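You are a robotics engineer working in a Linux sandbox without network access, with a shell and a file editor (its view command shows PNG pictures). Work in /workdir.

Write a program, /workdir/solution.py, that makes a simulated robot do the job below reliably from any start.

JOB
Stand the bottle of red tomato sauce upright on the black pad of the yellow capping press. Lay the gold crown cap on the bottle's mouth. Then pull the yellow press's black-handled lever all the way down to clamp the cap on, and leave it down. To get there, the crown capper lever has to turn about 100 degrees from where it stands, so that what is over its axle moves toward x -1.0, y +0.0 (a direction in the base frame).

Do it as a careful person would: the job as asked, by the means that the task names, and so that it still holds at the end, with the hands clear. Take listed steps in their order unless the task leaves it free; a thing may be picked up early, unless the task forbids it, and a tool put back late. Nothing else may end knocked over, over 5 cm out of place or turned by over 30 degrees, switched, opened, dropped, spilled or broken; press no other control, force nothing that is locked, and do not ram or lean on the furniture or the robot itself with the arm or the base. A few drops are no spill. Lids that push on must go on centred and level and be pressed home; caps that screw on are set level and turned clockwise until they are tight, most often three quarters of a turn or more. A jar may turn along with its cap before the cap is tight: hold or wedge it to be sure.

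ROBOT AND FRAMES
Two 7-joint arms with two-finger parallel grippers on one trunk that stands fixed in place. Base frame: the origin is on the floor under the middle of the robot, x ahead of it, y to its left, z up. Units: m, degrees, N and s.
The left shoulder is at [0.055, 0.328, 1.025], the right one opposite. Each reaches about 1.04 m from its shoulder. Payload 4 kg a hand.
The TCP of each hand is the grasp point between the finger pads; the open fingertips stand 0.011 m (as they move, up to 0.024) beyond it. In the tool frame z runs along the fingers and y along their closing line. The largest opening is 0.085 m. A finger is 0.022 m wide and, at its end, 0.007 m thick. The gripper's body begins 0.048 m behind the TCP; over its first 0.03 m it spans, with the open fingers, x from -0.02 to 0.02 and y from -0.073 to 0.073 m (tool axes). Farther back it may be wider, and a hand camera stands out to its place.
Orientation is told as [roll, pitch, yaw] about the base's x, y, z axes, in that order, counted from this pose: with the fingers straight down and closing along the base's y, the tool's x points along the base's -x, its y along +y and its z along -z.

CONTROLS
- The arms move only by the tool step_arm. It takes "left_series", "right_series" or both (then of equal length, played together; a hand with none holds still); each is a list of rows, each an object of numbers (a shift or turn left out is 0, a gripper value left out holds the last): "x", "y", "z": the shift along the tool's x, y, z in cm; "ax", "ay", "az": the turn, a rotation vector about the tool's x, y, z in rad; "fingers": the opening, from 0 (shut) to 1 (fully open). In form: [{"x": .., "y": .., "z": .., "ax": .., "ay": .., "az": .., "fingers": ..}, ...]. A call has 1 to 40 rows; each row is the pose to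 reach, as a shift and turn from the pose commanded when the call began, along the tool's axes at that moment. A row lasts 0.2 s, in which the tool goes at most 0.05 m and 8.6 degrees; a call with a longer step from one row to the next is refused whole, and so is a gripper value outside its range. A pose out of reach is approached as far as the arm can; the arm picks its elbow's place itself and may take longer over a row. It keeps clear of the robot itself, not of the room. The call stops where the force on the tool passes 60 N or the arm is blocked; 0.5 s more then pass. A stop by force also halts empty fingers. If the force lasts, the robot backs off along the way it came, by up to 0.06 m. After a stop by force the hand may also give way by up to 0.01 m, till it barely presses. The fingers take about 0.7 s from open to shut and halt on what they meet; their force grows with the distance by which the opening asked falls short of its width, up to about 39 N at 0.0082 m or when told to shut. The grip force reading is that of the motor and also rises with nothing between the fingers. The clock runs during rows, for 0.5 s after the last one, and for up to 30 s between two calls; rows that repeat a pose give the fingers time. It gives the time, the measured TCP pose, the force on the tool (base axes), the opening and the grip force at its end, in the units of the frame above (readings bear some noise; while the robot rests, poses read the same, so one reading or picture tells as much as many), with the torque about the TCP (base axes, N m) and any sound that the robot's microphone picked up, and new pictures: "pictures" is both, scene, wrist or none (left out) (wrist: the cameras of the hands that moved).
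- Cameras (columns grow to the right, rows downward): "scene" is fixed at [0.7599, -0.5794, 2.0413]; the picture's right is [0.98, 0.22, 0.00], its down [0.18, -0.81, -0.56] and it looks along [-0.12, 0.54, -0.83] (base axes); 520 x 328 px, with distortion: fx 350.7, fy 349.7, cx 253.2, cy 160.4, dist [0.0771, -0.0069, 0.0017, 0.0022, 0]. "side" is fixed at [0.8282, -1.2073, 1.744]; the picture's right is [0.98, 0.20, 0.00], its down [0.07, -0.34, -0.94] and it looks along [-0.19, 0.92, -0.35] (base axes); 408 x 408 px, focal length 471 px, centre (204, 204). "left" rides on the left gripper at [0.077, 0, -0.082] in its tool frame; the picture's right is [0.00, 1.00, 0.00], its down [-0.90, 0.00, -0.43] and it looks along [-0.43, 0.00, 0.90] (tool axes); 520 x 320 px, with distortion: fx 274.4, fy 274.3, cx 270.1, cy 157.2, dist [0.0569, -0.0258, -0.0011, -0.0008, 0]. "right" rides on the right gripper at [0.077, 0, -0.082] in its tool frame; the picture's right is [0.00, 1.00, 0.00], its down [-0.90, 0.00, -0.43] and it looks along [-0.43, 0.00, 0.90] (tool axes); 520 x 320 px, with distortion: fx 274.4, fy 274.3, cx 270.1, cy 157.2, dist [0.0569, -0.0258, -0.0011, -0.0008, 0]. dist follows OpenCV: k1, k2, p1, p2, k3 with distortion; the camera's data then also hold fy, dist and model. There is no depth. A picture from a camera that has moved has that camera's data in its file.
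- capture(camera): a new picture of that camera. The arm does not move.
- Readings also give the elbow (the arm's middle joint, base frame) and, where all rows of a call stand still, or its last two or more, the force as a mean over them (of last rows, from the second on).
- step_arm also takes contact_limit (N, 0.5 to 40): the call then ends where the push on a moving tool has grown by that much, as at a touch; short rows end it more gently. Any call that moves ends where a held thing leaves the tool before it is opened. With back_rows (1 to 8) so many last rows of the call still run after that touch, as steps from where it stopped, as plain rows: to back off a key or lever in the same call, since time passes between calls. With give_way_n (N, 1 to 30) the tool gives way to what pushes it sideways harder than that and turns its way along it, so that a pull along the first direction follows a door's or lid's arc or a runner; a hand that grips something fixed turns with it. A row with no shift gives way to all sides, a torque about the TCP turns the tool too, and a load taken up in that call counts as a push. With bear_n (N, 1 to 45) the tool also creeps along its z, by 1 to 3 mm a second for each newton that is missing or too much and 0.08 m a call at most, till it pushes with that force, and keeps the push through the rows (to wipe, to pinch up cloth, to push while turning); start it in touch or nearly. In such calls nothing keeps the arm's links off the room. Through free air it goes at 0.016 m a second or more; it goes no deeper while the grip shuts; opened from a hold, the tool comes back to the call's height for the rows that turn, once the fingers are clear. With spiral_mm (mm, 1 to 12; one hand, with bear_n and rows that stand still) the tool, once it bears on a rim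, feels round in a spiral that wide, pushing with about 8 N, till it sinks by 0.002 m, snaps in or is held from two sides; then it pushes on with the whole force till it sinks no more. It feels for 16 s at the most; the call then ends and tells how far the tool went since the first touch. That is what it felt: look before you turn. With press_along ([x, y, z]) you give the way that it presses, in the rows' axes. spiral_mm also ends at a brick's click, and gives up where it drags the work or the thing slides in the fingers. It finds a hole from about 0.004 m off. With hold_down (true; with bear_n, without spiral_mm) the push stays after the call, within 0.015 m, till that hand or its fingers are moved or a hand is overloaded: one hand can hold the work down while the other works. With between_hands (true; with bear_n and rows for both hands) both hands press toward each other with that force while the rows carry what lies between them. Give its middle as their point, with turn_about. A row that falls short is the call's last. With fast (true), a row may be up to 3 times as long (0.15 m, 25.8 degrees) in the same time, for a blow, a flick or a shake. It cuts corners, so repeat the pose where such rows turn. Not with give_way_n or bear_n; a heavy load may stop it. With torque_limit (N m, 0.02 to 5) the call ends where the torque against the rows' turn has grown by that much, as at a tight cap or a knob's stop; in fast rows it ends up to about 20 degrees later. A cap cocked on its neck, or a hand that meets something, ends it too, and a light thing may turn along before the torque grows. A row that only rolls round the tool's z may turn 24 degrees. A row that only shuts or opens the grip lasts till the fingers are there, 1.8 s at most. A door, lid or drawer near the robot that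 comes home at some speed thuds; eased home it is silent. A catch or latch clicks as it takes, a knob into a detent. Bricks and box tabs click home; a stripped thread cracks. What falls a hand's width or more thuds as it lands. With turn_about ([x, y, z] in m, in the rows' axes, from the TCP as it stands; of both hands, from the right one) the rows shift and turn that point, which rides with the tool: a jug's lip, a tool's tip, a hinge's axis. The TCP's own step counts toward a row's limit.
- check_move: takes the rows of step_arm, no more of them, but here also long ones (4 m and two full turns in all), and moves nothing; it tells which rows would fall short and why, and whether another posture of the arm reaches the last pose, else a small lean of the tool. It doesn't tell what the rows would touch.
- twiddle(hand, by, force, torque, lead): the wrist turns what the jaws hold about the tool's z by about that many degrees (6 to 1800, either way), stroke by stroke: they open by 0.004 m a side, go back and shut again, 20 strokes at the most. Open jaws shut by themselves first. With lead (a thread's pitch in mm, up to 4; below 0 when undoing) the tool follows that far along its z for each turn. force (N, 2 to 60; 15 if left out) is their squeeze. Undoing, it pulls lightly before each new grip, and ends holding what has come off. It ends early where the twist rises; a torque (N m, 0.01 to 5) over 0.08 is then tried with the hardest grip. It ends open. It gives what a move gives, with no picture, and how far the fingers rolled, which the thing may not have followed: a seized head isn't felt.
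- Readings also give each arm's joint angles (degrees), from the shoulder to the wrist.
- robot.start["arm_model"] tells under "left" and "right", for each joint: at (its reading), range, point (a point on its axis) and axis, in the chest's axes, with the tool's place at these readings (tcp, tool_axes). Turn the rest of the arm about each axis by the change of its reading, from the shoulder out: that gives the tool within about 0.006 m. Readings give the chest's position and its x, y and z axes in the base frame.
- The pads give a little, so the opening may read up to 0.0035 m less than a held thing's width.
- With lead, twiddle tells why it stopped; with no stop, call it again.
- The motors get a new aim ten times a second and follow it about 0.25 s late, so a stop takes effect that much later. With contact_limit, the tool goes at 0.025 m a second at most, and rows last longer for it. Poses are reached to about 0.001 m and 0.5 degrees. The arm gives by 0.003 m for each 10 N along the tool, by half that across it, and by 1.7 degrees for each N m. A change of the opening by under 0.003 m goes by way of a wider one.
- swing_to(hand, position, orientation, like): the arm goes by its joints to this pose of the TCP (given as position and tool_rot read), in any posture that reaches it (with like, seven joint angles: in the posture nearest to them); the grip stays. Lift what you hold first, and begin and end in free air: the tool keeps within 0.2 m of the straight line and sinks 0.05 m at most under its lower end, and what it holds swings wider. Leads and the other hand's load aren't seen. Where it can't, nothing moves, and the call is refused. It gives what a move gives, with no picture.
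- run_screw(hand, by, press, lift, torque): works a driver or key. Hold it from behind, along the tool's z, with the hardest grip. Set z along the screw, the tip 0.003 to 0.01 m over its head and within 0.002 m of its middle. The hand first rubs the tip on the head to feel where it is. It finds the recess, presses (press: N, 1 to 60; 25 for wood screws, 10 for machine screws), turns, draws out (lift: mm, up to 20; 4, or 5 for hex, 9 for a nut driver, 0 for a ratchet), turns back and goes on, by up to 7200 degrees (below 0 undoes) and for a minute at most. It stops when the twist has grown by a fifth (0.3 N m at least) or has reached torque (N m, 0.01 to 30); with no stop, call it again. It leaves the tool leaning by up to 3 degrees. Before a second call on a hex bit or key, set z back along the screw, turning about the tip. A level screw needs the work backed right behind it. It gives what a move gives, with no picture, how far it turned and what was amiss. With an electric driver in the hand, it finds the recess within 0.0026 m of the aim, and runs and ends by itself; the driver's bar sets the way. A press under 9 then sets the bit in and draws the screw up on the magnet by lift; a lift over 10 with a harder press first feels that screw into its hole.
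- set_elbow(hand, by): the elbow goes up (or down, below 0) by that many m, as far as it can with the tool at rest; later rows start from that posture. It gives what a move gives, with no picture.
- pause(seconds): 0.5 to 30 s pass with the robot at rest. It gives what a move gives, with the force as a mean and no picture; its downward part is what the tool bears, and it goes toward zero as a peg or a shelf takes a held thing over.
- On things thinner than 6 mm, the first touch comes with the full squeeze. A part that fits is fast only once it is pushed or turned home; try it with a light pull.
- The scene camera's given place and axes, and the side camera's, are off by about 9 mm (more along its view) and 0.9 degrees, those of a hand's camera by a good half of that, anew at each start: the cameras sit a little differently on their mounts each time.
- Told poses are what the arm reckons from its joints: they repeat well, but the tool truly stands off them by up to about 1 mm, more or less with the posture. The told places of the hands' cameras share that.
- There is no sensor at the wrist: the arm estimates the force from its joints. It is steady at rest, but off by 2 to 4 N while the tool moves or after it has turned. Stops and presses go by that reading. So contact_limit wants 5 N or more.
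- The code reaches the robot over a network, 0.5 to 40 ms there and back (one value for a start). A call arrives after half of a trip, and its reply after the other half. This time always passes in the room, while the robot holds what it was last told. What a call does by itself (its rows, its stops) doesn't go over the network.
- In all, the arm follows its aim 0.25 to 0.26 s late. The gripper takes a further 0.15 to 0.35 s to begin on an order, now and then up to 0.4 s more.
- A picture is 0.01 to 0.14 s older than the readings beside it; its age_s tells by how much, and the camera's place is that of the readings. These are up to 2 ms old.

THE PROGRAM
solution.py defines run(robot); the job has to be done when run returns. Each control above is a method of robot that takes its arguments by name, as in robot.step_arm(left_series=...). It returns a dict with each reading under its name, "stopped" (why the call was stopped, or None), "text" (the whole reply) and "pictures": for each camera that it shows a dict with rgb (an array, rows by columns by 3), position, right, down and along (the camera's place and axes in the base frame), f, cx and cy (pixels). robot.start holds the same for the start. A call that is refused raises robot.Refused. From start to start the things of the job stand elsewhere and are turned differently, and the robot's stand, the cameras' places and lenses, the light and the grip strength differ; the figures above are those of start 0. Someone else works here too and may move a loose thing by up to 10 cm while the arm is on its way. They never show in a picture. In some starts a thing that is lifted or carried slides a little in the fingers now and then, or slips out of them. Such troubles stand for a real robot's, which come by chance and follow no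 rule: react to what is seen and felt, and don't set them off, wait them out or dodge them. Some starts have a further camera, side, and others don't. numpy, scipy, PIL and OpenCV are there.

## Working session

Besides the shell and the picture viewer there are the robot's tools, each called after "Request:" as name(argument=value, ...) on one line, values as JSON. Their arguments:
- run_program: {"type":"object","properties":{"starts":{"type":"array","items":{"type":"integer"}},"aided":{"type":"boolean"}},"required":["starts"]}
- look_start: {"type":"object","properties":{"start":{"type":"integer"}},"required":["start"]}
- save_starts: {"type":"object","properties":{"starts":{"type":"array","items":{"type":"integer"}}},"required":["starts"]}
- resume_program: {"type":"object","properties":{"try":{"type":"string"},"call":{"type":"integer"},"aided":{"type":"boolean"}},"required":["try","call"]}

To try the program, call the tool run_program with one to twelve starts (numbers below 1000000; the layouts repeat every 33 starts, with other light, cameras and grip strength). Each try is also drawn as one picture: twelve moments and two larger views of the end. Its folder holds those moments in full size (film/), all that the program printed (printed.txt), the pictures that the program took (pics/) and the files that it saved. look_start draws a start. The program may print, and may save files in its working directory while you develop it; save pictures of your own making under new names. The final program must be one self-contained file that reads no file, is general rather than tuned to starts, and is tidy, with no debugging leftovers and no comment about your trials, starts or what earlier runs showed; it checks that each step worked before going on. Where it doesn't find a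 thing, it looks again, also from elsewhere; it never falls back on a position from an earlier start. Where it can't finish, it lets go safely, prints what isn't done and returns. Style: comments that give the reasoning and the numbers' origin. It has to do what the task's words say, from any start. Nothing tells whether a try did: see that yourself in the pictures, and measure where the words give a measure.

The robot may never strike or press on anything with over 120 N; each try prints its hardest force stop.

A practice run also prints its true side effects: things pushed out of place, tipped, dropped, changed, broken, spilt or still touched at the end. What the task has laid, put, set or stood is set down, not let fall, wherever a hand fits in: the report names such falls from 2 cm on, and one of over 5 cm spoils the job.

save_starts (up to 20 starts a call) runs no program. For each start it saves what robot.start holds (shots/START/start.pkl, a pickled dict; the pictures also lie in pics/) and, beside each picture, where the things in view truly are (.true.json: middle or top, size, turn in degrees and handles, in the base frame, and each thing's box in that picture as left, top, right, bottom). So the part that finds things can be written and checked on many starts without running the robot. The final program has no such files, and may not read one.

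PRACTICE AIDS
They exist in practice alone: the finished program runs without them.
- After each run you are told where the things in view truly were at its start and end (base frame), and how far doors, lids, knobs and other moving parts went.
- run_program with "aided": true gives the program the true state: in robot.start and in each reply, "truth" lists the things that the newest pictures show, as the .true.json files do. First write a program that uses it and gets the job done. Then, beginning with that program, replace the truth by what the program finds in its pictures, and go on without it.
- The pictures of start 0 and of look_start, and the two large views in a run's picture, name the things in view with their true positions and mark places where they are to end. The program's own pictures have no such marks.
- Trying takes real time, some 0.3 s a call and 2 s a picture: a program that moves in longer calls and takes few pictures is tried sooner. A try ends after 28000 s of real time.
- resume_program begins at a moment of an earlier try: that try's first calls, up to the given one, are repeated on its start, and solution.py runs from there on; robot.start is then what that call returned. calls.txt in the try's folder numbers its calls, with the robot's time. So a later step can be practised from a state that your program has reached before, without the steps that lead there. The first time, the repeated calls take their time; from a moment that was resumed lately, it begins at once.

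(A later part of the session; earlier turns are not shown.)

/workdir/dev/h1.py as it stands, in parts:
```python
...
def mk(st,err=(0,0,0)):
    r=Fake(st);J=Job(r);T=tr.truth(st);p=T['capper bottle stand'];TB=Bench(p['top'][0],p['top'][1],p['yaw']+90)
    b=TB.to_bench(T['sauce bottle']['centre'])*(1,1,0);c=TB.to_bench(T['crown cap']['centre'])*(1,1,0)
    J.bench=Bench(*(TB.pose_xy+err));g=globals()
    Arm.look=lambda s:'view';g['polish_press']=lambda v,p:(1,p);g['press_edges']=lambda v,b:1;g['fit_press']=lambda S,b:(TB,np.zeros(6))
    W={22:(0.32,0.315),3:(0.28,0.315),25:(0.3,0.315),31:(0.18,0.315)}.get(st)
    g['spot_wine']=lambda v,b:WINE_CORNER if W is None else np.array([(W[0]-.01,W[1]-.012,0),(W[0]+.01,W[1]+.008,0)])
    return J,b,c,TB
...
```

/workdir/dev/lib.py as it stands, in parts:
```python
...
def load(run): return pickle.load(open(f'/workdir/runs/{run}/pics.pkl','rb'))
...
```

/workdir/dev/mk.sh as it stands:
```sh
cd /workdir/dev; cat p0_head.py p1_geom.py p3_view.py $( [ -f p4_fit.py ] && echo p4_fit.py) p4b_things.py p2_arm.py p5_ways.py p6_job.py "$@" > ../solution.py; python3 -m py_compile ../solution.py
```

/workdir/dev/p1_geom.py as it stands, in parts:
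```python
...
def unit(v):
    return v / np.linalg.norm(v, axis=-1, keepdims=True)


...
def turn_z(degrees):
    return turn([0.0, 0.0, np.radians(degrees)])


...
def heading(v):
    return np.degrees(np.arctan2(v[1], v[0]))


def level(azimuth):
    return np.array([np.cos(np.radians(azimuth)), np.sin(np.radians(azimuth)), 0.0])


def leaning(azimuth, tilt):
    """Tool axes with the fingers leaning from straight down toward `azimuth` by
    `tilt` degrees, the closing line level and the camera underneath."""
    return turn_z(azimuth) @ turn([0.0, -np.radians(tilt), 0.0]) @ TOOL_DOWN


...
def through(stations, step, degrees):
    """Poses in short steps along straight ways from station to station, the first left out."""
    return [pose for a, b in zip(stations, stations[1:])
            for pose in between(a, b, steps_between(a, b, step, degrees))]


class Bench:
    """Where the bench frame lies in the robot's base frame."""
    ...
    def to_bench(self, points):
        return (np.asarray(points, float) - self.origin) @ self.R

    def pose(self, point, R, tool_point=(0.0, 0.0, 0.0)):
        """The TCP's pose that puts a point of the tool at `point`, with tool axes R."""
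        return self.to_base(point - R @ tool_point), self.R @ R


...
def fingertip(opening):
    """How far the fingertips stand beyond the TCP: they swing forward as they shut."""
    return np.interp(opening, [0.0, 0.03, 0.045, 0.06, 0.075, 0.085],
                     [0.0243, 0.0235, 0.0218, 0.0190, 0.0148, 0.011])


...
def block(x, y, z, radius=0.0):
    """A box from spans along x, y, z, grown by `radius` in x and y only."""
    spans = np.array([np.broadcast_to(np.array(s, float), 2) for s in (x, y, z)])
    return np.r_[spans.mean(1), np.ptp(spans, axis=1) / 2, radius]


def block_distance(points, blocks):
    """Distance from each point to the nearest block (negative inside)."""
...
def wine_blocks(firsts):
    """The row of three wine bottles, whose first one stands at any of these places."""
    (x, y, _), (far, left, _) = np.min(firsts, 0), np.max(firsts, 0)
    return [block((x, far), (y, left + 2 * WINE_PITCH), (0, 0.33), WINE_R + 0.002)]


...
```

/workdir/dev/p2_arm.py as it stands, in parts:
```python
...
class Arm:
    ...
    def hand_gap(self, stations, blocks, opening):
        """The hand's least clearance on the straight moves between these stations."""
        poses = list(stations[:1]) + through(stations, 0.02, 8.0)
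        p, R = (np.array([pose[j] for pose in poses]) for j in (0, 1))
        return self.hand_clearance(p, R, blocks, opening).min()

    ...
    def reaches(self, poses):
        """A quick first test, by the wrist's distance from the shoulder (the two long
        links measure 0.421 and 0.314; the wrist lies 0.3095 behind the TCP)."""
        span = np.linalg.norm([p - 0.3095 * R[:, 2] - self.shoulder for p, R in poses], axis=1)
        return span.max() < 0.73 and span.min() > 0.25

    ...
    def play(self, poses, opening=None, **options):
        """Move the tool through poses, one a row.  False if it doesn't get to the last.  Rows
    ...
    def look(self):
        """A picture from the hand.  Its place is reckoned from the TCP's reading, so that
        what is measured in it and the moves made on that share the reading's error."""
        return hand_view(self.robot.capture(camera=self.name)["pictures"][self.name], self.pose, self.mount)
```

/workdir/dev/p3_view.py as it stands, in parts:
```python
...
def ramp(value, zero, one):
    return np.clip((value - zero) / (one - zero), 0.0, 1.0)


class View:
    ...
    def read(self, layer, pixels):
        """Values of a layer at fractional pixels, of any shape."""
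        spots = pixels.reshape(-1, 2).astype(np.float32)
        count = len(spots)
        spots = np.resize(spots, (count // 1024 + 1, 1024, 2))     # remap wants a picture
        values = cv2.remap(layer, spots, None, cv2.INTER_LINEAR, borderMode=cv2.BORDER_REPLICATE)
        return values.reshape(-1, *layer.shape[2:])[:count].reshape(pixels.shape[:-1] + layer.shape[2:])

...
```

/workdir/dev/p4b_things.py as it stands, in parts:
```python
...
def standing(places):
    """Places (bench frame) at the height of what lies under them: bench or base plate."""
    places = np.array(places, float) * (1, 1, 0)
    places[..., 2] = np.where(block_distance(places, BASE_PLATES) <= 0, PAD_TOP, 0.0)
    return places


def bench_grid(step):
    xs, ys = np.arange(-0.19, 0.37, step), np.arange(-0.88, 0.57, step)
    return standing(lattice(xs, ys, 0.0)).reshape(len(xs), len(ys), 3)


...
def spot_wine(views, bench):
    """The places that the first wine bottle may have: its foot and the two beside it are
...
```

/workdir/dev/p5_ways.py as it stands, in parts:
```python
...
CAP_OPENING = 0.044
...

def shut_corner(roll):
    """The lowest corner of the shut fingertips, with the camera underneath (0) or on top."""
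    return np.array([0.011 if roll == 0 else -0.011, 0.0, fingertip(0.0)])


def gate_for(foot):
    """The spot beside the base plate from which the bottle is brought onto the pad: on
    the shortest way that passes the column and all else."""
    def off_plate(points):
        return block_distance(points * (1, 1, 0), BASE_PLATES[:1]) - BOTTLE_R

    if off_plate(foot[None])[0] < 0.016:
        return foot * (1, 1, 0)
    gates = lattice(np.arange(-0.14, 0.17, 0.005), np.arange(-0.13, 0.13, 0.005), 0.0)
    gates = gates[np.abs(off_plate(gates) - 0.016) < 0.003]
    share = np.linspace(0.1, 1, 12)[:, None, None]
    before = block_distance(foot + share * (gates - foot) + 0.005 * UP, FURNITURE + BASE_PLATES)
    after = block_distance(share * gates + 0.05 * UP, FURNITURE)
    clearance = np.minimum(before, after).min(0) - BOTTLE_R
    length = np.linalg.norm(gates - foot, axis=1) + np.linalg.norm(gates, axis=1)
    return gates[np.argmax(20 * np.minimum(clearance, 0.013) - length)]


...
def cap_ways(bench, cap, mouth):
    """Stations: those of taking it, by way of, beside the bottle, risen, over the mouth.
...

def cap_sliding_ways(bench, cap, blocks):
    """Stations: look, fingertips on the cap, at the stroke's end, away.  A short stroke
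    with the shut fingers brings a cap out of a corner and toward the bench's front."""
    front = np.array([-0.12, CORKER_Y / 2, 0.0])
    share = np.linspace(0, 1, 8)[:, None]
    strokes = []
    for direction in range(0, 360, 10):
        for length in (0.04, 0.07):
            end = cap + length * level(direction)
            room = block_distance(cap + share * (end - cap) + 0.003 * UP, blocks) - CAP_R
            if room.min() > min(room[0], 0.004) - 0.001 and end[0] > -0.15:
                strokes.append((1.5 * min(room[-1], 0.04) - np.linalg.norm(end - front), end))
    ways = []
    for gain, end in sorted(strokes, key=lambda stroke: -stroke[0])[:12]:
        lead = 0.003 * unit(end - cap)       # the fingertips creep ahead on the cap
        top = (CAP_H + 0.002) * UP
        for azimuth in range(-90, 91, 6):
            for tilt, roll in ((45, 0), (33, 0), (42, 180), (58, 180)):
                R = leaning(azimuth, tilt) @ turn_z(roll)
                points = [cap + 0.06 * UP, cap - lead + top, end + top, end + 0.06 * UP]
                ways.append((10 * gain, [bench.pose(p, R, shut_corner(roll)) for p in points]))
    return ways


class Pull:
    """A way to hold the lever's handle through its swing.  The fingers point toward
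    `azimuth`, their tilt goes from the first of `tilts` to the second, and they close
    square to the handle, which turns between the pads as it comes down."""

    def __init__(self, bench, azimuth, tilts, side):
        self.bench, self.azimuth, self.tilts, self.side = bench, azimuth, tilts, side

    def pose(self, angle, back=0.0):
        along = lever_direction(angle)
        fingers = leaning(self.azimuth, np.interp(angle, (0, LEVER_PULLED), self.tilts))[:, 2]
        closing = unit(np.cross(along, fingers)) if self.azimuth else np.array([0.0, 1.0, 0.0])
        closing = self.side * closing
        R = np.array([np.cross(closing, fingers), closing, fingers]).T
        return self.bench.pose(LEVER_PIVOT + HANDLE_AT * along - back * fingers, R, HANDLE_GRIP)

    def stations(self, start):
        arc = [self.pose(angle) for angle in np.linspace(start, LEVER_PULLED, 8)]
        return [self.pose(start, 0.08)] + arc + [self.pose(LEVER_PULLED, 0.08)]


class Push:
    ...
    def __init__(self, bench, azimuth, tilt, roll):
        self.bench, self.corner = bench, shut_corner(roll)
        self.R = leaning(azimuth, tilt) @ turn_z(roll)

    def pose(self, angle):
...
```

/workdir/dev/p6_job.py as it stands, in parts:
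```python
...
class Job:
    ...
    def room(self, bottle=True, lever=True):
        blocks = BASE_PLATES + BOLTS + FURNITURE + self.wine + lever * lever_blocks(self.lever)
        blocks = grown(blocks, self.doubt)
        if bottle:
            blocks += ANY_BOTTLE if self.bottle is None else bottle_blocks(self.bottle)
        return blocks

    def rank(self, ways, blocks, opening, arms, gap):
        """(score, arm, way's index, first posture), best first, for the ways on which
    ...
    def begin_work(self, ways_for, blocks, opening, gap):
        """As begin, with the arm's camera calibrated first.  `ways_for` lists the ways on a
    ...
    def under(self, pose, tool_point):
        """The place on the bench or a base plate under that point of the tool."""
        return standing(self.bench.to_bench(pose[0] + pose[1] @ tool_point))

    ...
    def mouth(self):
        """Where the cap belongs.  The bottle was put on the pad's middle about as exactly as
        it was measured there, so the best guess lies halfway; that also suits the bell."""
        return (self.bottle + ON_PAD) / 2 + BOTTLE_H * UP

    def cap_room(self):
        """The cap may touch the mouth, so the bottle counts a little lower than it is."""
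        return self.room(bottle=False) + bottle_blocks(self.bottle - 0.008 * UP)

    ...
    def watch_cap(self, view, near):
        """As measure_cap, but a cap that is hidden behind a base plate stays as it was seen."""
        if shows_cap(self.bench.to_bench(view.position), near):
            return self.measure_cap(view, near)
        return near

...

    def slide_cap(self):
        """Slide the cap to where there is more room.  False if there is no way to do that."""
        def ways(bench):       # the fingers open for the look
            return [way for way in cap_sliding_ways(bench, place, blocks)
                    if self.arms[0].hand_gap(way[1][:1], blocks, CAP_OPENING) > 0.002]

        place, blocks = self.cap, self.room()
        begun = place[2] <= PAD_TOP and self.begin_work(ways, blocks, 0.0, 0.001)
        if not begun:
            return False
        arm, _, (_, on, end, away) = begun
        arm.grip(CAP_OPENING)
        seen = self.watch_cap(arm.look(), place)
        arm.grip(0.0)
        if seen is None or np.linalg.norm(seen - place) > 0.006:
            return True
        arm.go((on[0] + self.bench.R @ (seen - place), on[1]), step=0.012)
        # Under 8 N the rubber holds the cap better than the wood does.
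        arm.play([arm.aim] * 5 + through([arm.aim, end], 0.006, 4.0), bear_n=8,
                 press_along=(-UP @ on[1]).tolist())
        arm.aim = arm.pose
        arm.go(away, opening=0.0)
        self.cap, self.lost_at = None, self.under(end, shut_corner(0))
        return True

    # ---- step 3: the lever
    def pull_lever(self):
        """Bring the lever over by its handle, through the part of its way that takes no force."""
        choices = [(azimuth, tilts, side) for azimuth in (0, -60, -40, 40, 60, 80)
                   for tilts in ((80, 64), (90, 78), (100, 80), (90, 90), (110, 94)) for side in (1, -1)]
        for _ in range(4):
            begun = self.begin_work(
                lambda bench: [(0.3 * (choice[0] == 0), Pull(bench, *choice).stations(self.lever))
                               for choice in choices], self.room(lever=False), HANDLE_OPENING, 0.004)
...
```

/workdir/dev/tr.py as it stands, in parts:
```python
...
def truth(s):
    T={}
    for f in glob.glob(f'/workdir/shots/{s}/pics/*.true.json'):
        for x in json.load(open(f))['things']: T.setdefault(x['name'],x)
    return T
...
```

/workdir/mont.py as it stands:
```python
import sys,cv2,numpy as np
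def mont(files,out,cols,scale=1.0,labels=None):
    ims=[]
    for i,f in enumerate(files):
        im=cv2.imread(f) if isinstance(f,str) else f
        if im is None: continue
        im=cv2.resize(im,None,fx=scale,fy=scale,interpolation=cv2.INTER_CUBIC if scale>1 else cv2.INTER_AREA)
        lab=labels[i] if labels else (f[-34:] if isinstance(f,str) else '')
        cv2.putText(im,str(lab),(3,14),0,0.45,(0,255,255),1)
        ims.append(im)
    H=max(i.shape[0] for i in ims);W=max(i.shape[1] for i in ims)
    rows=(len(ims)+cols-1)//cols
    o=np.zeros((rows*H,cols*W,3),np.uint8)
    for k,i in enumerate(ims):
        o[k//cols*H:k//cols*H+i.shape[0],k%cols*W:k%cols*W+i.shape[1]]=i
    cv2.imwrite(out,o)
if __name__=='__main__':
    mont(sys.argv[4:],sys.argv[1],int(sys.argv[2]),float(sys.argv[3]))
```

```bash
cd /workdir/dev; sh mk.sh; ls -t *.py | head -20 | tr '\n' ' '; echo; cat lib.py | head -40; for f in k3.py k4.py r3.py; do echo "--- $f"; cat $f; done; grep -l "cap_sliding_ways" *.py
```

```text
lib.py p0_head.py p6_job.py p5_ways.py p4b_things.py p4_fit.py p3_view.py p2_arm.py p1_geom.py c35.py c34.py c33.py c32.py dev_blind.py dev_run.py c31.py c30.py c29.py c28.py c27.py 
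import sys,pickle,time,glob,os
for f in ('p0_head','p1_geom','p3_view','p4_fit','p4b_things'): exec(open('/workdir/dev/'+f+'.py').read())
sys.path.insert(0,'/workdir')
from mont import mont
np.set_printoptions(precision=2,suppress=True,linewidth=170)
def load(run): return pickle.load(open(f'/workdir/runs/{run}/pics.pkl','rb'))
def tbench(D):
    p=[t for t in D['start']['truth'] if t['name']=='capper bottle stand'][0];return np.array([p['top'][0],p['top'][1],p['yaw']+90])
def calib(D,cam,off=(0.02,-0.01,3),verbose=False):
    B=Bench(*(tbench(D)+off));S=[];m=None
    for p in D['pics']:
        if 'calibrate' in p['tag'] and p['cam']==cam:
            v=View(p['pic']);match,pose=polish_press(v,B.pose_xy);e=press_edges(v,Bench(*pose))
            if e is not None: S.append((v,e));B,m=fit_press(S,B);err=0
            if verbose: print('  ',p['n'],'%.2f'%match,e is not None and len(e),(B.pose_xy-tbench(D))*(1e3,1e3,1),m[:3]*1e3,np.degrees(m[3:]),'%.2f'%err)
    return B,m
RUNS=['010_start1','010_start6','010_start22','010_start30','009_start25','009_start31']
def wrap(degrees): return (degrees + 180.0) % 360.0 - 180.0
--- k3.py
from lib import *
def cands(view,bench,blocks):
    grid = bench_grid(0.004)
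    places = grid.reshape(-1, 3)
    gold = cap_gold(view, bench.to_base(places))
    tried = np.flatnonzero(gold > 0.4)
    tried = tried[in_sight(bench.to_bench(view.position), places[tried] + CAP_H / 2 * UP, blocks)]
    match = np.zeros(len(places))
    blur = 0.002 * view.focal[0] / np.median(np.linalg.norm(bench.to_base(places[tried]) - view.position, axis=1))
    match[tried] = cap_match(view, bench.to_base(places[tried]), False, max(blur, 0.8))
    m=match.reshape(grid.shape[:2])
    return [(m[i,j],grid[i,j]) for i,j in peaks(m,5,8) if m[i,j]>0.25]
for r in ['010_start1','010_start22','010_start30','011_start0','011_start5','011_start18','011_start20']:
    D=load(r);TB=Bench(*tbench(D));C={}
    cap=[t for t in D['start']['truth'] if t['name']=='crown cap'];print(r,cap and TB.to_bench(cap[0]['centre']))
    for p in D['pics']:
        if p['cam'] in('left','right') and 'calib' in p['tag'] and p['n']<25:
            if p['cam'] not in C: C[p['cam']]=calib(D,p['cam'])
            B,m=C[p['cam']];v=View(p['pic'],m)
            print('  ',p['n'],' '.join('%.2f(%d,%d)'%(s,*(q[:2]*1000)) for s,q in cands(v,B,FURNITURE)))
--- k4.py
from lib import *
import json
# fixed cameras: leads for cap and bottle
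for st in range(40):
    S=pickle.load(open(f'/workdir/shots/{st}/start.pkl','rb'));T={}
    for f in glob.glob(f'/workdir/shots/{st}/pics/*.true.json'):
        j=json.load(open(f));j=j if isinstance(j,list) else j['things']
        T.update({t['name']:t for t in j})
    q=T['capper bottle stand'];TB=Bench(q['top'][0],q['top'][1],q['yaw']+90);out=[]
    for c in('scene','side'):
        if c not in S['pictures']: continue
        v=View(S['pictures'][c]);m,pose=spot_press(v);B=Bench(*pose) if m>0.55 else TB
        mb,fb=spot_bottle(v,B);cs=cap_spots(v,B,FURNITURE)
        e=lambda p,n:np.linalg.norm((p-TB.to_bench(T[n]['centre']))[:2])*1e3 if n in T else -1
        out.append('%s %.2f B %.2f(%d) C %s'%(c[:2],m,mb,e(fb,'sauce bottle'),' '.join('%.2f(%d)'%(s,e(p,'crown cap')) for s,p in cs[:2])))
    print(st,' | '.join(out))
--- r3.py
from r1 import *
import tr
ims=[];labs=[]
cam=sys.argv[1];x=eval(sys.argv[2]);y=eval(sys.argv[3]);sc=float(sys.argv[4]);cols=int(sys.argv[5])
for st in eval(sys.argv[6]):
    S=tr.start(st);p=tr.truth(st)['capper bottle stand'];B=Bench(p['top'][0],p['top'][1],p['yaw']+90)
    v=View(S['pictures'][cam]);m,pose=polish_press(v,B.pose_xy);m,pose=polish_press(v,pose);B=Bench(*pose)
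    xs=np.arange(x[1],x[0],-sc);ys=np.arange(y[1],y[0],-sc)
    px=v.project(B.to_base(lattice(xs,ys,0))).reshape(len(xs),len(ys),2)
    im=(np.clip(v.read(v.rgb,px)*1.3,0,255)*v.shows(px)[...,None]).astype(np.uint8)[...,::-1].copy()
    for gx in np.arange(-0.5,0.6,0.1):
        i=int((x[1]-gx)/sc)
        if 0<=i<im.shape[0]: im[i,::6]=(255,255,0);cv2.putText(im,'%.1f'%gx,(2,i),0,0.35,(255,255,0))
    for gy in np.arange(-1,1,0.1):
        j=int((y[1]-gy)/sc)
        if 0<=j<im.shape[1]: im[::6,j]=(255,255,0);cv2.putText(im,'%.1f'%gy,(j,im.shape[0]-3),0,0.35,(255,255,0))
    ims.append(im);labs.append('%d'%st)
mont(ims,'/workdir/v/a.png',cols,1,labs)
h1.py
h2.py
p5_ways.py
p6_job.py
```

```bash
cd /workdir/dev; cat h1.py; echo ------; cat h2.py; echo -----; cat tr.py
```

```text
# kinematics-only harness: runs the planning of all steps with made-up perception
import sys,time
for f in ('p0_head','p1_geom','p3_view','p4_fit','p4b_things','p2_arm','p5_ways','p6_job'): exec(open('/workdir/dev/'+f+'.py').read())
import tr
np.set_printoptions(precision=3,suppress=True,linewidth=170)
class Fake:
    class Refused(Exception): pass
    def __init__(s,st):
        s.start=tr.start(st);S=s.start;s.ch={n:Chain(S['arm_model'][n],S['chest position'],S['chest axes']) for n in('left','right')}
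        s.q={n:np.radians(S[n+'_joint angles']) for n in s.ch};s.w={n:0.085 for n in s.ch};s.calls=0;s.hook=None
    def reply(s,stopped=None):
        r={'stopped':stopped};s.calls+=1
        for n in s.ch:
            p,R,_,_=s.ch[n].forward(s.q[n][None])
            with warnings.catch_warnings():
                warnings.simplefilter('ignore');e=Rotation.from_matrix(R[0]@TOOL_DOWN).as_euler('xyz',degrees=True)
            r.update({n+'_position':p[0],n+'_tool_rot':e,n+'_joint angles':np.degrees(s.q[n]),n+'_grip_width':s.w[n],n+'_contact_force':np.zeros(3)})
        return r
    def swing_to(s,hand,position,orientation,like): s.q[hand]=np.radians(like);return s.reply()
    def pause(s,seconds): return s.reply()
    def step_arm(s,**k):
        n='left' if 'left_series' in k else 'right';c=s.ch[n];p,R,_,_=c.forward(s.q[n][None]);p,R=p[0],R[0]
        for r in k[n+'_series']:
            P=p+R@np.array([r['x'],r['y'],r['z']])/100;Q=R@turn([r['ax'],r['ay'],r['az']])
            s.q[n]=c.solve(s.q[n][None],P[None],Q[None],5,damping=0.003)[0][0]
            if 'fingers' in r: s.w[n]=r['fingers']*0.085
        return s.reply()
def mk(st,err=(0,0,0)):
    r=Fake(st);J=Job(r);T=tr.truth(st);p=T['capper bottle stand'];TB=Bench(p['top'][0],p['top'][1],p['yaw']+90)
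    b=TB.to_bench(T['sauce bottle']['centre'])*(1,1,0);c=TB.to_bench(T['crown cap']['centre'])*(1,1,0)
    J.bench=Bench(*(TB.pose_xy+err));g=globals()
    Arm.look=lambda s:'view';g['polish_press']=lambda v,p:(1,p);g['press_edges']=lambda v,b:1;g['fit_press']=lambda S,b:(TB,np.zeros(6))
    W={22:(0.32,0.315),3:(0.28,0.315),25:(0.3,0.315),31:(0.18,0.315)}.get(st)
    g['spot_wine']=lambda v,b:WINE_CORNER if W is None else np.array([(W[0]-.01,W[1]-.012,0),(W[0]+.01,W[1]+.008,0)])
    return J,b,c,TB
def desc(J,begun,j=(2,-2)):
    if not begun: return ' ---- NONE ----'
    st=begun[2];return ' %s %4.0f %4.0f'%(begun[0].name[0],*[wrap(heading(st[k][1][:,2])-J.bench.pose_xy[2]) for k in j])
def caldesc(J):
    return ' '.join('%s%d'%(a.name[0],len(a.sightings)) for a in J.arms)
if __name__=='__main__':
  rng=np.random.default_rng(0)
  for st in map(int,sys.argv[1:]):
    t=time.time();J,b,c,TB=mk(st,rng.normal(size=3)*(0.02,0.02,1.5) if st!=16 else (0.025,0.042,0));o='%2d'%st
    arms=sorted(J.arms,key=lambda arm:np.linalg.norm(arm.shoulder-J.bench.origin))
    D=[];Arm.look=lambda s:D.append('%s%.0f'%(s.name[0],100*np.linalg.norm(s.pose[0]+s.pose[1]@CAMERA_AT-TB.to_base([0,0.08,0.03])))) or 'v'
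    if not any(J.calibrate(a) for a in arms): print(o,'NO CAL');continue
    o+=' look' if J.look_at(b+0.08*UP,0.45) else ' NOLOOK';D[-1]='L'
    J.bottle=b
    g=J.begin_work(lambda bench:bottle_ways(bench,b),J.room(bottle=False),MAX_OPENING,0.004);o+=' B'+desc(J,g)
    if g: g[0].go(*g[2][1:])
    J.bottle=ON_PAD;J.done=1
    o+=' look' if J.look_at(c+0.006*UP,0.24) else ' NOLOOK';D[-1]='L'
    for _ in range(4):
      g=J.begin_work(lambda bench:cap_ways(bench,c,J.mouth()),J.cap_room(),CAP_OPENING,0.002);o+=' C'+desc(J,g)
      if g: g[0].go(*g[2][1:],g[2][-2]);break
      bl=J.room()
      g=J.begin_work(lambda bench:[w for w in cap_sliding_ways(bench,c,bl) if J.arms[0].hand_gap(w[1][:1],bl,CAP_OPENING)>0.002],bl,0.0,0.001);o+=' S'+desc(J,g)
      if not g: break
      g[0].go(*g[2][1:]);e=g[2][2];c=standing(TB.to_bench(e[0]+e[1]@np.array([0,0,0.0243])));o+=str((c[:2]*1e3).round())+' gap %.1f'%(1e3*g[0].hand_gap(g[2],bl,0))
    J.done=2
    ch=[(az,tl,sd) for az in (0,-60,-40,40,60,80) for tl in ((80,64),(90,78),(100,80),(90,90),(110,94)) for sd in (1,-1)]
    g=J.begin_work(lambda bench:[(0.3*(x[0]==0),Pull(bench,*x).stations(0)) for x in ch],J.room(lever=False),HANDLE_OPENING,0.004);o+=' P'+desc(J,g)
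    if g: g[0].go(*g[2][1:])
    J.lever=85
    ch=[(az,tl,r) for az in (0,-20,20,-40,40) for tl in (25,40,55) for r in (0,180)]
    g=J.begin_work(lambda bench:[(-abs(x[0])/150,Push(bench,*x).stations(85)) for x in ch],J.room(lever=False),0.0,0.004);o+=' D'+desc(J,g)
    if g: g[0].go(Push(J.bench,*ch[g[1]]).pose(89))
    J.lever=103.3
    o+=' park' if J.park() else ' NOPARK'
    print(o,' '.join(D),'calls',J.robot.calls,'%.0fs'%(time.time()-t),flush=True)
------
exec(open('h1.py').read().split("if __name__")[0])
J,b,c,TB=mk(22);print(TB.pose_xy,c);J.bench=TB;J.doubt=0;J.wine=wine_blocks(spot_wine(0,0));J.bottle=ON_PAD;J.done=1
blocks=J.room();a=J.arms[0]
W=[w for w in cap_sliding_ways(TB,c,blocks) if a.hand_gap(w[1][:1],blocks,CAP_OPENING)>0.002]
for l,st in W:
    if a.reaches(st) and a.hand_gap(st,blocks,0)>-0.003:
        print('%.2f az %.0f'%(l,heading(st[0][1][:,2])),'%.1f'%(1e3*a.hand_gap(st,blocks,0)),end=' ')
        for stp in(0.06,0.05,0.02):
            tr_=st[:1]+through(st,stp,12);i,q=a.postures([st[0]],30)
            if len(q):
                qq,m=a.follow(q,[tr_]*len(q),BENCH_TOP+blocks);print(len(q),'%.2f'%m.max(),end=' | ')
        if len(q): k=m.argmax();print(np.degrees(q[k]).round(),a.clearances(q[k][None],[BENCH_TOP+blocks],hand=False)*1e3)
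        else: print()
-----
import json,glob,pickle,numpy as np
from base import *
def truth(s):
    T={}
    for f in glob.glob(f'/workdir/shots/{s}/pics/*.true.json'):
        for x in json.load(open(f))['things']: T.setdefault(x['name'],x)
    return T
def start(s): return pickle.load(open(f'/workdir/shots/{s}/start.pkl','rb'))
def frame(s):
    p=truth(s)['capper bottle stand']; return np.array(p['top'])-[0,0,0.01],Rz(p['yaw']+90)
```

```bash
cd /workdir/dev; cat > h3.py <<'E'
exec(open('h1.py').read().split("if __name__")[0])
for st in range(33):
    T=tr.truth(st);p=T['capper bottle stand'];TB=Bench(p['top'][0],p['top'][1],p['yaw']+90)
    w=[TB.to_bench(x['centre'])[:2] for f in __import__('glob').glob(f'/workdir/shots/{st}/pics/*.true.json') for x in __import__('json').load(open(f))['things'] if 'wine bottle' in x['name']]
    print(st,TB.pose_xy,'b',TB.to_bench(T['sauce bottle']['centre'])[:2],'c',TB.to_bench(T['crown cap']['centre'])[:2],'w',min(w,key=lambda q:q[1]) if w else None)
E
python3 h3.py
```

```text
0 [ 0.786 -0.09   0.   ] b [-0.013 -0.192] c [-0.093  0.322] w None
1 [  0.81   -0.089 -45.   ] b [-0.119 -0.156] c [-0.163  0.274] w None
2 [0.586 0.56  0.   ] b [ 0.1   -0.354] c [-0.141  0.123] w None
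3 [ 0.736 -0.04   0.   ] b [ 0.162 -0.164] c [0.151 0.187] w None
4 [0.586 0.56  0.   ] b [-0.052 -0.105] c [-0.122  0.06 ] w None
5 [0.786 0.11  0.   ] b [-0.025 -0.367] c [0.107 0.111] w None
6 [  0.56   -0.686 270.   ] b [-0.121 -0.264] c [-0.13  -0.062] w None
7 [  0.846  -0.054 -45.   ] b [ 0.006 -0.366] c [-0.082  0.102] w None
8 [0.586 0.61  0.   ] b [ 0.069 -0.343] c [-0.149 -0.016] w None
9 [  0.846  -0.054 -45.   ] b [ 0.148 -0.23 ] c [-0.08   0.172] w None
10 [0.736 0.16  0.   ] b [ 0.162 -0.397] c [-0.094  0.072] w None
11 [0.686 0.56  0.   ] b [ 0.096 -0.384] c [-0.14   0.061] w None
12 [  0.846  -0.054 -45.   ] b [ 0.132 -0.113] c [-0.059  0.101] w None
13 [  0.846  -0.054 -45.   ] b [-0.129 -0.12 ] c [-0.112  0.279] w None
14 [  0.846  -0.054 -45.   ] b [ 0.059 -0.206] c [-0.148  0.316] w None
15 [  0.846  -0.054 -45.   ] b [ 0.011 -0.124] c [-0.095  0.017] w None
16 [  0.61   -0.636 270.   ] b [ 0.082 -0.181] c [-0.125 -0.057] w None
17 [0.686 0.56  0.   ] b [ 0.023 -0.409] c [-0.133  0.072] w None
18 [ 0.736 -0.04   0.   ] b [-0.086 -0.182] c [-0.035  0.173] w None
19 [  0.81   -0.089 -45.   ] b [ 0.042 -0.334] c [-0.098 -0.042] w None
20 [0.686 0.56  0.   ] b [-0.025 -0.247] c [-0.027  0.14 ] w None
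21 [  0.81   -0.089 -45.   ] b [ 0.043 -0.111] c [-0.124  0.251] w None
22 [0.736 0.16  0.   ] b [-0.104 -0.353] c [0.198 0.232] w None
23 [0.686 0.31  0.   ] b [ 0.271 -0.25 ] c [-0.068  0.354] w None
24 [ 0.736 -0.04   0.   ] b [-0.153 -0.306] c [-0.105  0.289] w None
25 [  0.846  -0.054 -45.   ] b [ 0.175 -0.359] c [-0.002  0.098] w None
26 [  0.81   -0.089 -45.   ] b [ 0.18  -0.134] c [-0.142  0.234] w None
27 [  0.61   -0.636 270.   ] b [ 0.031 -0.344] c [-0.08  0.15] w None
28 [  0.81   -0.089 -45.   ] b [ 0.074 -0.255] c [-0.031  0.147] w None
29 [0.786 0.11  0.   ] b [-0.115 -0.307] c [0.073 0.106] w None
30 [  0.846  -0.054 -45.   ] b [ 0.243 -0.181] c [0.021 0.116] w None
31 [  0.81   -0.089 -45.   ] b [-0.144 -0.227] c [-0.035  0.091] w None
32 [0.736 0.16  0.   ] b [ 0.223 -0.258] c [-0.125  0.064] w None
```

```bash
cd /workdir/dev; cat > h4.py <<'E'
exec(open('h1.py').read().split("if __name__")[0])
def wrap(d): return (d+180)%360-180
def setup(st):
    J,b,c,TB=mk(st);J.bench=TB;J.doubt=0;J.wine=wine_blocks(spot_wine(0,0));J.bottle=ON_PAD;J.done=1;return J,b,c,TB
def chain(J,TB,c,verbose=False):
    o=''
    for k in range(5):
        if J.rank(cap_ways(TB,c,J.mouth()),J.cap_room(),CAP_OPENING,J.arms,0.002): return o+'T'
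        bl=J.room();W=[w for w in cap_sliding_ways(TB,c,bl) if J.arms[0].hand_gap(w[1][:1],bl,CAP_OPENING)>0.002]
        r=J.rank(W,bl,0.0,J.arms,0.001)
        if not r: return o+'X'
        st=W[r[0][2]][1];e=st[2];c0=c
        roll=0 if (e[1]@CAMERA_AT)[2]<(e[1]@(CAMERA_AT*(-1,1,1)))[2] else 180
        c=standing(TB.to_bench(e[0]+e[1]@shut_corner(roll)));o+='s'
        if verbose: print('   slide',c0,c,r[0][1].name,'az %.0f tilt %.0f roll %d'%(wrap(heading(e[1][:,2])-TB.pose_xy[2]),np.degrees(np.arccos(-e[1][2,2])),roll),'score %.2f'%r[0][0])
    return o+'X'
if __name__=='__main__':
  for st in map(int,sys.argv[1:]):
    J,b,c,TB=setup(st);t=time.time();out=[]
    for r in (0.05,0.075,0.1):
        row=''
        for a in range(0,360,30):
            p=c+r*level(a)
            if p[0]<-0.18 or block_distance(p[None]+0.003*UP,J.room())[0]<CAP_R: row+='    -';continue
            row+='%5s'%chain(J,TB,p)
        out.append(row)
    print(st,c[:2],'%.0fs'%(time.time()-t));print('\n'.join(out),flush=True)
E
export OMP_NUM_THREADS=1; (python3 h4.py 22 5 30 > /tmp/o1 & python3 h4.py 3 29 25 >/tmp/o2; wait); cat /tmp/o1 /tmp/o2
```

```text
22 [0.198 0.232] 46s
    X   sT    X    X    X    X    X    T   sT    -    -    X
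    X   sX   sT   sT    X    X    -    T    T    -    -    -
    X    -   sT    T    T    -    -    -    T    -    -    -
5 [0.107 0.111] 23s
    T    T    T    T    T    T    T   sT    -    -    T    T
    -    T    T    -    -    T    T    -    -    -   sT   sT
    -    -    -    -    -    T    T    -    -    -    X    -
30 [0.021 0.116] 22s
   sT   sT   sT   sT    T    T    T   sT    -    -    -    X
    X    X    -    -    -    T    T    -    -    -    -    -
    X    X    -    -    -    T    T    -    -    -    -    -
3 [0.151 0.187] 34s
    -   sT    X    X    X    -    -   sT    T    T    -    -
    -    X    X    X    -    -    -    T    T    T    -    -
    -    X    T   sX    -    -    -    T    T    T    -    -
29 [0.073 0.106] 29s
    T    T    T    T    T    T    T    -    -    -    -   sT
    T    T   sT    -   sT    T    T    -    -    -    -    T
    T    T    -    -    -    T    T    -    -    -    -   sT
25 [-0.002  0.098] 21s
   sT   sT   sT    T    T    T    T    -    -    -    -    -
    X   sT   sT   sT    T    T    T    -    -    -    -    -
    X    X    -    -    -    T    T    -    -    -    -    -
```

```bash
cd /workdir/dev; cat > h5.py <<'E'
exec(open('h4.py').read().split("if __name__")[0])
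def corner(R):
    tips=np.array([(x,y,fingertip(0.0)) for x in(-0.011,0,0.011) for y in(-0.007,0,0.007)])
    z=tips@R[2];return tips[z<z.min()+1e-5].mean(0)
for st in map(int,sys.argv[1:]):
    J,b,c,TB=setup(st);bl=J.room()
    for r in (0.05,0.075,0.1):
        for a in range(0,360,30):
            p=c+r*level(a)
            if p[0]<-0.18 or block_distance(p[None]+0.003*UP,J.room())[0]<CAP_R: continue
            if chain(J,TB,p)!='X': continue
            out=[]
            for tilt,roll in ((20,0),(33,0),(45,0),(25,180),(42,180),(50,180),(58,180),(66,180),(74,180),(30,90),(45,90),(55,90),(30,270),(45,270),(55,270),(45,45),(45,-45),(55,135),(55,225),(65,150),(65,210)):
                W=[];A=list(range(-90,91,4))
                for az in A:
                    R=leaning(az,tilt)@turn_z(roll);k=corner(R)
                    W.append((0,[TB.pose(q,R,k) for q in(p+0.04*UP,p+0.008*UP)]))
                rk=J.rank(W,bl+[block((-0.2,0.39),(-0.9,0.58),(-0.3,-0.0))],0.0,J.arms,0.001)
                if rk: az=[A[x[2]] for x in rk];out.append('%d/%d:%d..%d'%(tilt,roll,min(az),max(az)))
            print(st,p[:2],' '.join(out),flush=True)
E
export OMP_NUM_THREADS=1; (timeout 550 python3 h5.py 22 25 > /tmp/o1 & timeout 550 python3 h5.py 3 30 5 >/tmp/o2; wait); cat /tmp/o1 /tmp/o2
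```

```text
Traceback (most recent call last):
Traceback (most recent call last):
  File "/workdir/dev/h5.py", line 1, in <module>
    exec(open('h4.py').read().split("if __name__")[0])
    ~~~~^^^^^^^^^^^^^^^^^^^^^^^^^^^^^^^^^^^^^^^^^^^^^^
  File "<string>", line 1
    exec(open('h1.py').read().split("
                                    ^
SyntaxError: unterminated string literal (detected at line 1)
  File "/workdir/dev/h5.py", line 1, in <module>
    exec(open('h4.py').read().split("if __name__")[0])
    ~~~~^^^^^^^^^^^^^^^^^^^^^^^^^^^^^^^^^^^^^^^^^^^^^^
  File "<string>", line 1
    exec(open('h1.py').read().split("
                                    ^
SyntaxError: unterminated string literal (detected at line 1)
```

```bash
cd /workdir/dev; sed -i '1s/.*/exec(open("h4.py").read().split("\\nif __name__")[0])/' h5.py
export OMP_NUM_THREADS=1; (timeout 550 python3 h5.py 22 25 > /tmp/o1 & timeout 550 python3 h5.py 3 30 5 >/tmp/o2; wait); cat /tmp/o1 /tmp/o2
```

```text
22 [0.248 0.232] 66/180:-34..-34 45/270:18..18 55/270:18..18 45/-45:22..22 55/135:30..30 65/150:-34..-34
22 [0.223 0.275] 50/180:-26..42 58/180:-34..38 66/180:-38..-30 55/90:-30..-26 55/270:34..42 55/135:-30..-22 55/225:34..34 65/150:-34..-22
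22 [0.198 0.282] 45/0:-30..-22 42/180:-26..-26 50/180:-34..42 58/180:-38..-38 66/180:-38..-38 45/90:-30..-30 55/90:-38..-30 45/45:-30..-30 55/135:-34..-26 55/225:-38..-34 65/150:-42..-26 65/210:-42..-38
22 [0.173 0.275] 66/180:-46..-46 55/90:-42..-42 45/45:46..50 45/-45:-34..-26 55/135:-42..-34 65/150:-46..-46 65/210:-46..-46
22 [0.155 0.257] 45/90:34..34
22 [0.148 0.232] 45/90:18..38 45/270:34..38 65/150:34..34
22 [0.241 0.207] 
22 [0.273 0.232] 66/180:-30..-30 55/135:18..18 65/150:-30..-30 65/210:-30..-30
22 [0.161 0.297] 50/180:-42..-38 58/180:-46..-34 66/180:-46..-34 45/90:-38..-30 55/90:-42..-34 45/270:-38..-38 55/270:-42..-38 45/45:-38..-30 45/-45:-38..-14 55/135:-42..-26 65/150:-46..-34 65/210:-46..-30
22 [0.133 0.27 ] 45/90:-46..-42 45/270:-42..-38 65/150:-54..-54 65/210:-54..-54
22 [0.298 0.232] 
25 [0.073 0.098] 66/180:-6..-2 55/90:6..6 55/135:10..10 65/150:-2..-2 65/210:-2..2
25 [0.098 0.098] 65/150:2..6
25 [0.084 0.148] 66/180:10..30 65/150:10..30 65/210:10..18
3 [0.176 0.23 ] 45/270:30..34 45/45:22..26 45/-45:30..34 55/135:-58..-54 55/225:22..30
3 [0.151 0.237] 45/90:22..38 45/270:38..38
3 [0.126 0.23 ] 45/0:42..42 50/180:38..38 58/180:38..38 66/180:38..38 45/90:18..42 45/270:18..42 45/-45:38..42 55/135:38..38 55/225:38..38 65/150:34..38 65/210:34..38
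3 [0.216 0.224] 58/180:-50..-42 66/180:-54..-46 55/90:-46..-46 45/270:18..22 55/270:22..26 45/-45:18..18 55/225:14..14 65/150:-54..-46
3 [0.189 0.252] 66/180:-58..-54 45/90:-46..-46 55/90:-54..-46 45/-45:-46..-46 55/135:-54..-42 55/225:34..34 65/150:-58..-54 65/210:-58..-54
3 [0.151 0.262] 58/180:-58..-58 66/180:-66..-58 45/90:-58..42 55/90:-62..-58 45/270:-50..-38 55/270:-62..-58 55/135:-62..-62 65/150:-66..-58 65/210:-62..-54
3 [0.238 0.237] 58/180:-38..-34 66/180:-42..-34 55/90:-34..-34 55/270:18..26 65/150:-42..-34
30 [0.065 0.091] 66/180:-6..-6 55/90:2..2 55/135:2..6 65/150:-6..-6 65/210:-6..-6
30 [0.096 0.116] 66/180:6..10 65/150:6..18 65/210:6..6
30 [0.086 0.153] 66/180:10..30 65/150:14..30 65/210:14..18
30 [0.121 0.116] 
30 [0.108 0.166] 
5 [0.157 0.024] 58/180:-50..-42 66/180:-50..-42 65/150:-50..-42 65/210:-50..-38
```

```bash
cd /workdir/dev; mkdir -p old/v8; cp p*.py old/v8/; python3 - <<'E'
s=open('p5_ways.py').read()
a=s.index('def shut_corner(roll):');b=s.index('def gate_for')
s=s[:a]+'''def lowest_tip(R):
    """The lowest corner of the shut fingertips (tool frame), or the middle of their lowest edge."""
    return np.r_[-np.sign(R[2, :2].round(3)) * (0.011, 0.007), fingertip(0.0)]


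'''+s[b:]
a=s.index('def cap_sliding_ways');b=s.index('class Pull:')
s=s[:a]+'''def cap_sliding_ways(bench, cap, blocks, fits):
    """Stations: look, fingertips on the cap, at the stroke's end, away.  A short stroke with
    the shut fingers brings a cap out of a corner and toward the bench's front.  The hand is
    rolled to pass between things, and laid flat to reach far; `fits` tests one pose of it."""
    def worth(place):
        room = block_distance(place[None] + 0.003 * UP, blocks)[0] - CAP_R
        return 1.5 * min(room, 0.04) - np.linalg.norm(place - (-0.12, CORKER_Y / 2, 0.0))

    share = np.linspace(0, 1, 8)[:, None]
    strokes = []
    for end in (cap + length * level(way) for way in range(0, 360, 10) for length in (0.03, 0.07)):
        room = block_distance(cap + share * (end - cap) + 0.003 * UP, blocks) - CAP_R
        if room.min() > min(room[0], 0.004) - 0.001 and end[0] > -0.15 and worth(end) > worth(cap):
            strokes.append((worth(end), end))
    top = (CAP_H + 0.002) * UP
    ways = []
    for tilt, roll in ((33, 0), (45, 0), (42, 180), (58, 180), (66, 180), (45, 90), (45, 270),
                       (55, 135), (55, 225), (65, 150), (65, 210)):
        for R in (leaning(azimuth, tilt) @ turn_z(roll) for azimuth in range(-90, 91, 4)):
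            tip, back = lowest_tip(R), 0.02 * UP - 0.07 * R[:, 2]
            if fits(bench.pose(cap + top, R, tip)):
                for gain, end in strokes:
                    lead = 0.003 * unit(end - cap)       # the fingertips creep ahead on the cap
                    points = [cap + top + back, cap - lead + top, end + top, end + top + 0.02 * UP]
                    ways.append((10 * gain - 0.2 * (roll % 90 > 0), [bench.pose(p, R, tip) for p in points]))
    return ways


'''+s[b:]
s=s.replace('''        self.bench, self.corner = bench, shut_corner(roll)
        self.R = leaning(azimuth, tilt) @ turn_z(roll)
''','''        self.bench, self.R = bench, leaning(azimuth, tilt) @ turn_z(roll)
        self.corner = lowest_tip(self.R)
''')
open('p5_ways.py','w').write(s)
s=open('p6_job.py').read()
a=s.index('    def slide_cap(self):');b=s.index('    # ---- step 3')
s=s[:a]+'''    def slide_cap(self):
        """Slide the cap to where there is more room.  False if there is no way to do that."""
        def fits(pose):
            return any(arm.reaches([pose]) and arm.hand_gap([pose], blocks, 0.0) > 0.001 for arm in self.arms)

        place, blocks = self.cap, self.room() + BENCH_TOP
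        begun = place[2] <= PAD_TOP and self.begin_work(
            lambda bench: cap_sliding_ways(bench, place, self.room(), fits), blocks, 0.0, 0.001)
        if not begun:
            return False
        arm, _, (_, on, end, away) = begun
        seen = self.watch_cap(arm.look(), place)
        if seen is None or np.linalg.norm(seen - place) > 0.006:
            return True
        arm.go((on[0] + self.bench.R @ (seen - place), on[1]), step=0.012)
        # Under 8 N the rubber holds the cap better than the wood does.
        arm.play([arm.aim] * 5 + through([arm.aim, end], 0.006, 4.0), bear_n=8,
                 press_along=(-UP @ on[1]).tolist())
        arm.aim = arm.pose
        arm.go(away, opening=0.0)
        self.cap, self.lost_at = None, self.under(end, lowest_tip(end[1]))
        return True

'''+s[b:]
open('p6_job.py','w').write(s)
s=open('h4.py').read()
s=s.replace('''bl=J.room();W=[w for w in cap_sliding_ways(TB,c,bl) if J.arms[0].hand_gap(w[1][:1],bl,CAP_OPENING)>0.002]
''','''bl=J.room()+BENCH_TOP;W=cap_sliding_ways(TB,c,J.room(),lambda pose:any(arm.reaches([pose]) and arm.hand_gap([pose], bl, 0.0) > 0.001 for arm in J.arms))
''').replace("shut_corner(roll)","lowest_tip(e[1])")
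open('h4.py','w').write(s)
E
grep -n shut_corner p*.py; export OMP_NUM_THREADS=1; (timeout 570 python3 h4.py 22 5 30 > /tmp/o1 & timeout 570 python3 h4.py 3 29 25 >/tmp/o2; wait); cat /tmp/o1 /tmp/o2
```

```text
22 [0.198 0.232] 71s
  ssT   sTsssssXssssX    X    X   sT    T   sT    -    -    X
  ssTsssssX   sTssssX sssXsssssX    -    T    T    -    -    -
    X    -   sT    T    T    -    -    -    T    -    -    -
5 [0.107 0.111] 29s
    T    T    T    T    T    T    T   sT    -    -    T    T
    -    T    T    -    -    T    T    -    -    -   sT   sT
    -    -    -    -    -    T    T    -    -    -  ssT    -
30 [0.021 0.116] 22s
   sT   sT   sT   sT    T    T    T   sT    -    -    -   sT
  ssT   sT    -    -    -    T    T    -    -    -    -    -
    X    X    -    -    -    T    T    -    -    -    -    -
3 [0.151 0.187] 54s
    - sssT  ssT  ssT  ssT    -    -    T    T    T    -    -
    -   sTssssX sssX    -    -    -    T    T    T    -    -
    -  ssT    T sssX    -    -    -    T    T    T    -    -
29 [0.073 0.106] 42s
    T    T    T    T    T    T    T    -    -    -    -   sT
    T    T   sT    -   sT    T    T    -    -    -    -    T
    T    T    -    -    -    T    T    -    -    -    -   sT
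25 [-0.002  0.098] 22s
   sT   sT   sT    T    T    T    T    -    -    -    -    -
   sT   sT   sT   sT    T    T    T    -    -    -    -    -
    X   sT    -    -    -    T    T    -    -    -    -    -
```

```bash
cd /workdir/dev; cat > h6.py <<'E'
exec(open("h4.py").read().split("\nif __name__")[0])
for st,p in eval(sys.argv[1]):
    J,b,c,TB=setup(st);print(st,p,chain(J,TB,np.array(p+(0,)),True),flush=True)
E
export OMP_NUM_THREADS=1; python3 h6.py "[(22,(0.223,0.275)),(22,(0.198,0.282)),(22,(0.173,0.275)),(22,(0.263,0.27)),(22,(0.27,0.242)),(22,(0.198,0.307)),(22,(0.133,0.27)),(3,(0.151,0.262))]"
```

```text
   slide [0.223 0.275 0.   ] [0.169 0.32  0.   ] left az -34 tilt 66 roll 180 score -2.72
22 (0.223, 0.275) sT
   slide [0.198 0.282 0.   ] [0.172 0.297 0.   ] left az -38 tilt 66 roll 180 score -2.61
   slide [0.172 0.297 0.   ] [0.182 0.269 0.   ] left az -38 tilt 55 roll 180 score -2.59
   slide [0.182 0.269 0.   ] [0.159 0.288 0.   ] left az -38 tilt 55 roll 180 score -2.93
   slide [0.159 0.288 0.   ] [0.179 0.265 0.   ] left az -38 tilt 55 roll 180 score -2.97
22 (0.198, 0.282) ssssX
22 (0.173, 0.275) X
   slide [0.263 0.27  0.   ] [0.202 0.305 0.   ] left az -26 tilt 66 roll 180 score -3.37
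   slide [0.202 0.305 0.   ] [0.173 0.3   0.   ] left az -34 tilt 66 roll 180 score -2.42
   slide [0.173 0.3   0.   ] [0.183 0.272 0.   ] left az -38 tilt 55 roll 180 score -2.62
   slide [0.183 0.272 0.   ] [0.16  0.291 0.   ] left az -38 tilt 55 roll 180 score -2.81
   slide [0.16  0.291 0.   ] [0.179 0.268 0.   ] left az -38 tilt 55 roll 180 score -2.81
22 (0.263, 0.27) sssssX
   slide [0.27  0.242 0.   ] [0.216 0.287 0.   ] left az -30 tilt 66 roll 180 score -3.79
   slide [0.216 0.287 0.   ] [0.151 0.311 0.   ] left az -34 tilt 66 roll 180 score -2.61
22 (0.27, 0.242) ssT
   slide [0.198 0.307 0.   ] [0.168 0.302 0.   ] left az -34 tilt 66 roll 180 score -2.40
   slide [0.168 0.302 0.   ] [0.179 0.274 0.   ] left az -38 tilt 55 roll 180 score -2.60
22 (0.198, 0.307) ssX
   slide [0.133 0.27  0.   ] [0.152 0.293 0.   ] left az -42 tilt 45 roll 0 score -3.14
   slide [0.152 0.293 0.   ] [0.18  0.283 0.   ] left az -42 tilt 66 roll 180 score -2.58
   slide [0.18  0.283 0.   ] [0.151 0.288 0.   ] left az -42 tilt 66 roll 180 score -2.87
   slide [0.151 0.288 0.   ] [0.177 0.273 0.   ] left az -42 tilt 65 roll 180 score -2.93
22 (0.133, 0.27) ssssX
   slide [0.151 0.262 0.   ] [0.177 0.247 0.   ] left az -58 tilt 65 roll 180 score -2.93
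3 (0.151, 0.262) sX
```

```bash
cd /workdir/dev; python3 - <<'E'
s=open('p5_ways.py').read()
a=s.index('def cap_sliding_ways');b=s.index('    top = (CAP_H + 0.002) * UP')
s=s[:a]+'''def cap_strokes(cap, blocks):
    """(gain, end) for the straight slides that shorten the cap's way round the blocks to the
    bench's front.  Close to a block, where no hand fits, that way counts up to threefold."""
    step = 0.005
    grid = bench_grid(step) * (1, 1, 0)
    room = block_distance(grid + 0.003 * UP, blocks) - CAP_R
    toll = step * (2 * ramp(room, 0.02, 0.0) + 20 * ramp(room, 0.0, -0.02))
    moves = step * np.hypot(*np.mgrid[-1:2, -1:2])
    far = np.where(grid[..., 0] < -0.12, 0.0, 9.0)
    for _ in range(150):
        far = np.minimum(far, ndimage.grey_erosion(far, structure=-moves) + toll)
    strokes = []
    for end in (cap + length * level(way) for way in range(0, 360, 10) for length in (0.03, 0.07)):
        cells = (np.linspace(cap, end, 8) - grid[0, 0]).T[:2] / step
        gaps, left = (ndimage.map_coordinates(layer, cells, order=1, mode="nearest") for layer in (room, far))
        if gaps.min() > min(gaps[0], 0.004) - 0.001 and end[0] > -0.15 and left[-1] < left[0]:
            strokes.append((left[0] - left[-1], end))
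    return strokes


def cap_sliding_ways(bench, cap, blocks, fits):
    """Stations: look, fingertips on the cap, at the stroke's end, away.  A short stroke with
    the shut fingers brings a cap out of a corner.  The hand is rolled to pass between things,
    and laid flat to reach far; `fits` tests one pose of it."""
    strokes = cap_strokes(cap, blocks)
'''+s[b:]
open('p5_ways.py','w').write(s)
E
export OMP_NUM_THREADS=1; (timeout 570 python3 h4.py 22 5 30 > /tmp/o1 & timeout 570 python3 h4.py 3 29 25 >/tmp/o2; wait); cat /tmp/o1 /tmp/o2
```

```text
22 [0.198 0.232] 53s
  ssT  ssT   sT   sT   sT    X   sT    T   sT    -    -    X
  ssT  ssT   sT   sT   sT   sT    -    T    T    -    -    -
    X    -   sT    T    T    -    -    -    T    -    -    -
5 [0.107 0.111] 30s
    T    T    T    T    T    T    T   sT    -    -    T    T
    -    T    T    -    -    T    T    -    -    -   sT   sT
    -    -    -    -    -    T    T    -    -    -  ssT    -
30 [0.021 0.116] 20s
   sT   sT   sT   sT    T    T    T   sT    -    -    -   sT
  ssT  ssT    -    -    -    T    T    -    -    -    -    -
    X    X    -    -    -    T    T    -    -    -    -    -
3 [0.151 0.187] 39s
    -  ssT  ssT  ssT  ssT    -    -    T    T    T    -    -
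    -   sT   sT   sT    -    -    -    T    T    T    -    -
    -   sT    T   sT    -    -    -    T    T    T    -    -
29 [0.073 0.106] 39s
    T    T    T    T    T    T    T    -    -    -    -   sT
    T    T   sT    -   sT    T    T    -    -    -    -    T
    T    T    -    -    -    T    T    -    -    -    -   sT
25 [-0.002  0.098] 18s
   sT   sT   sT    T    T    T    T    -    -    -    -    -
   sT   sT   sT   sT    T    T    T    -    -    -    -    -
    X   sT    -    -    -    T    T    -    -    -    -    -
```

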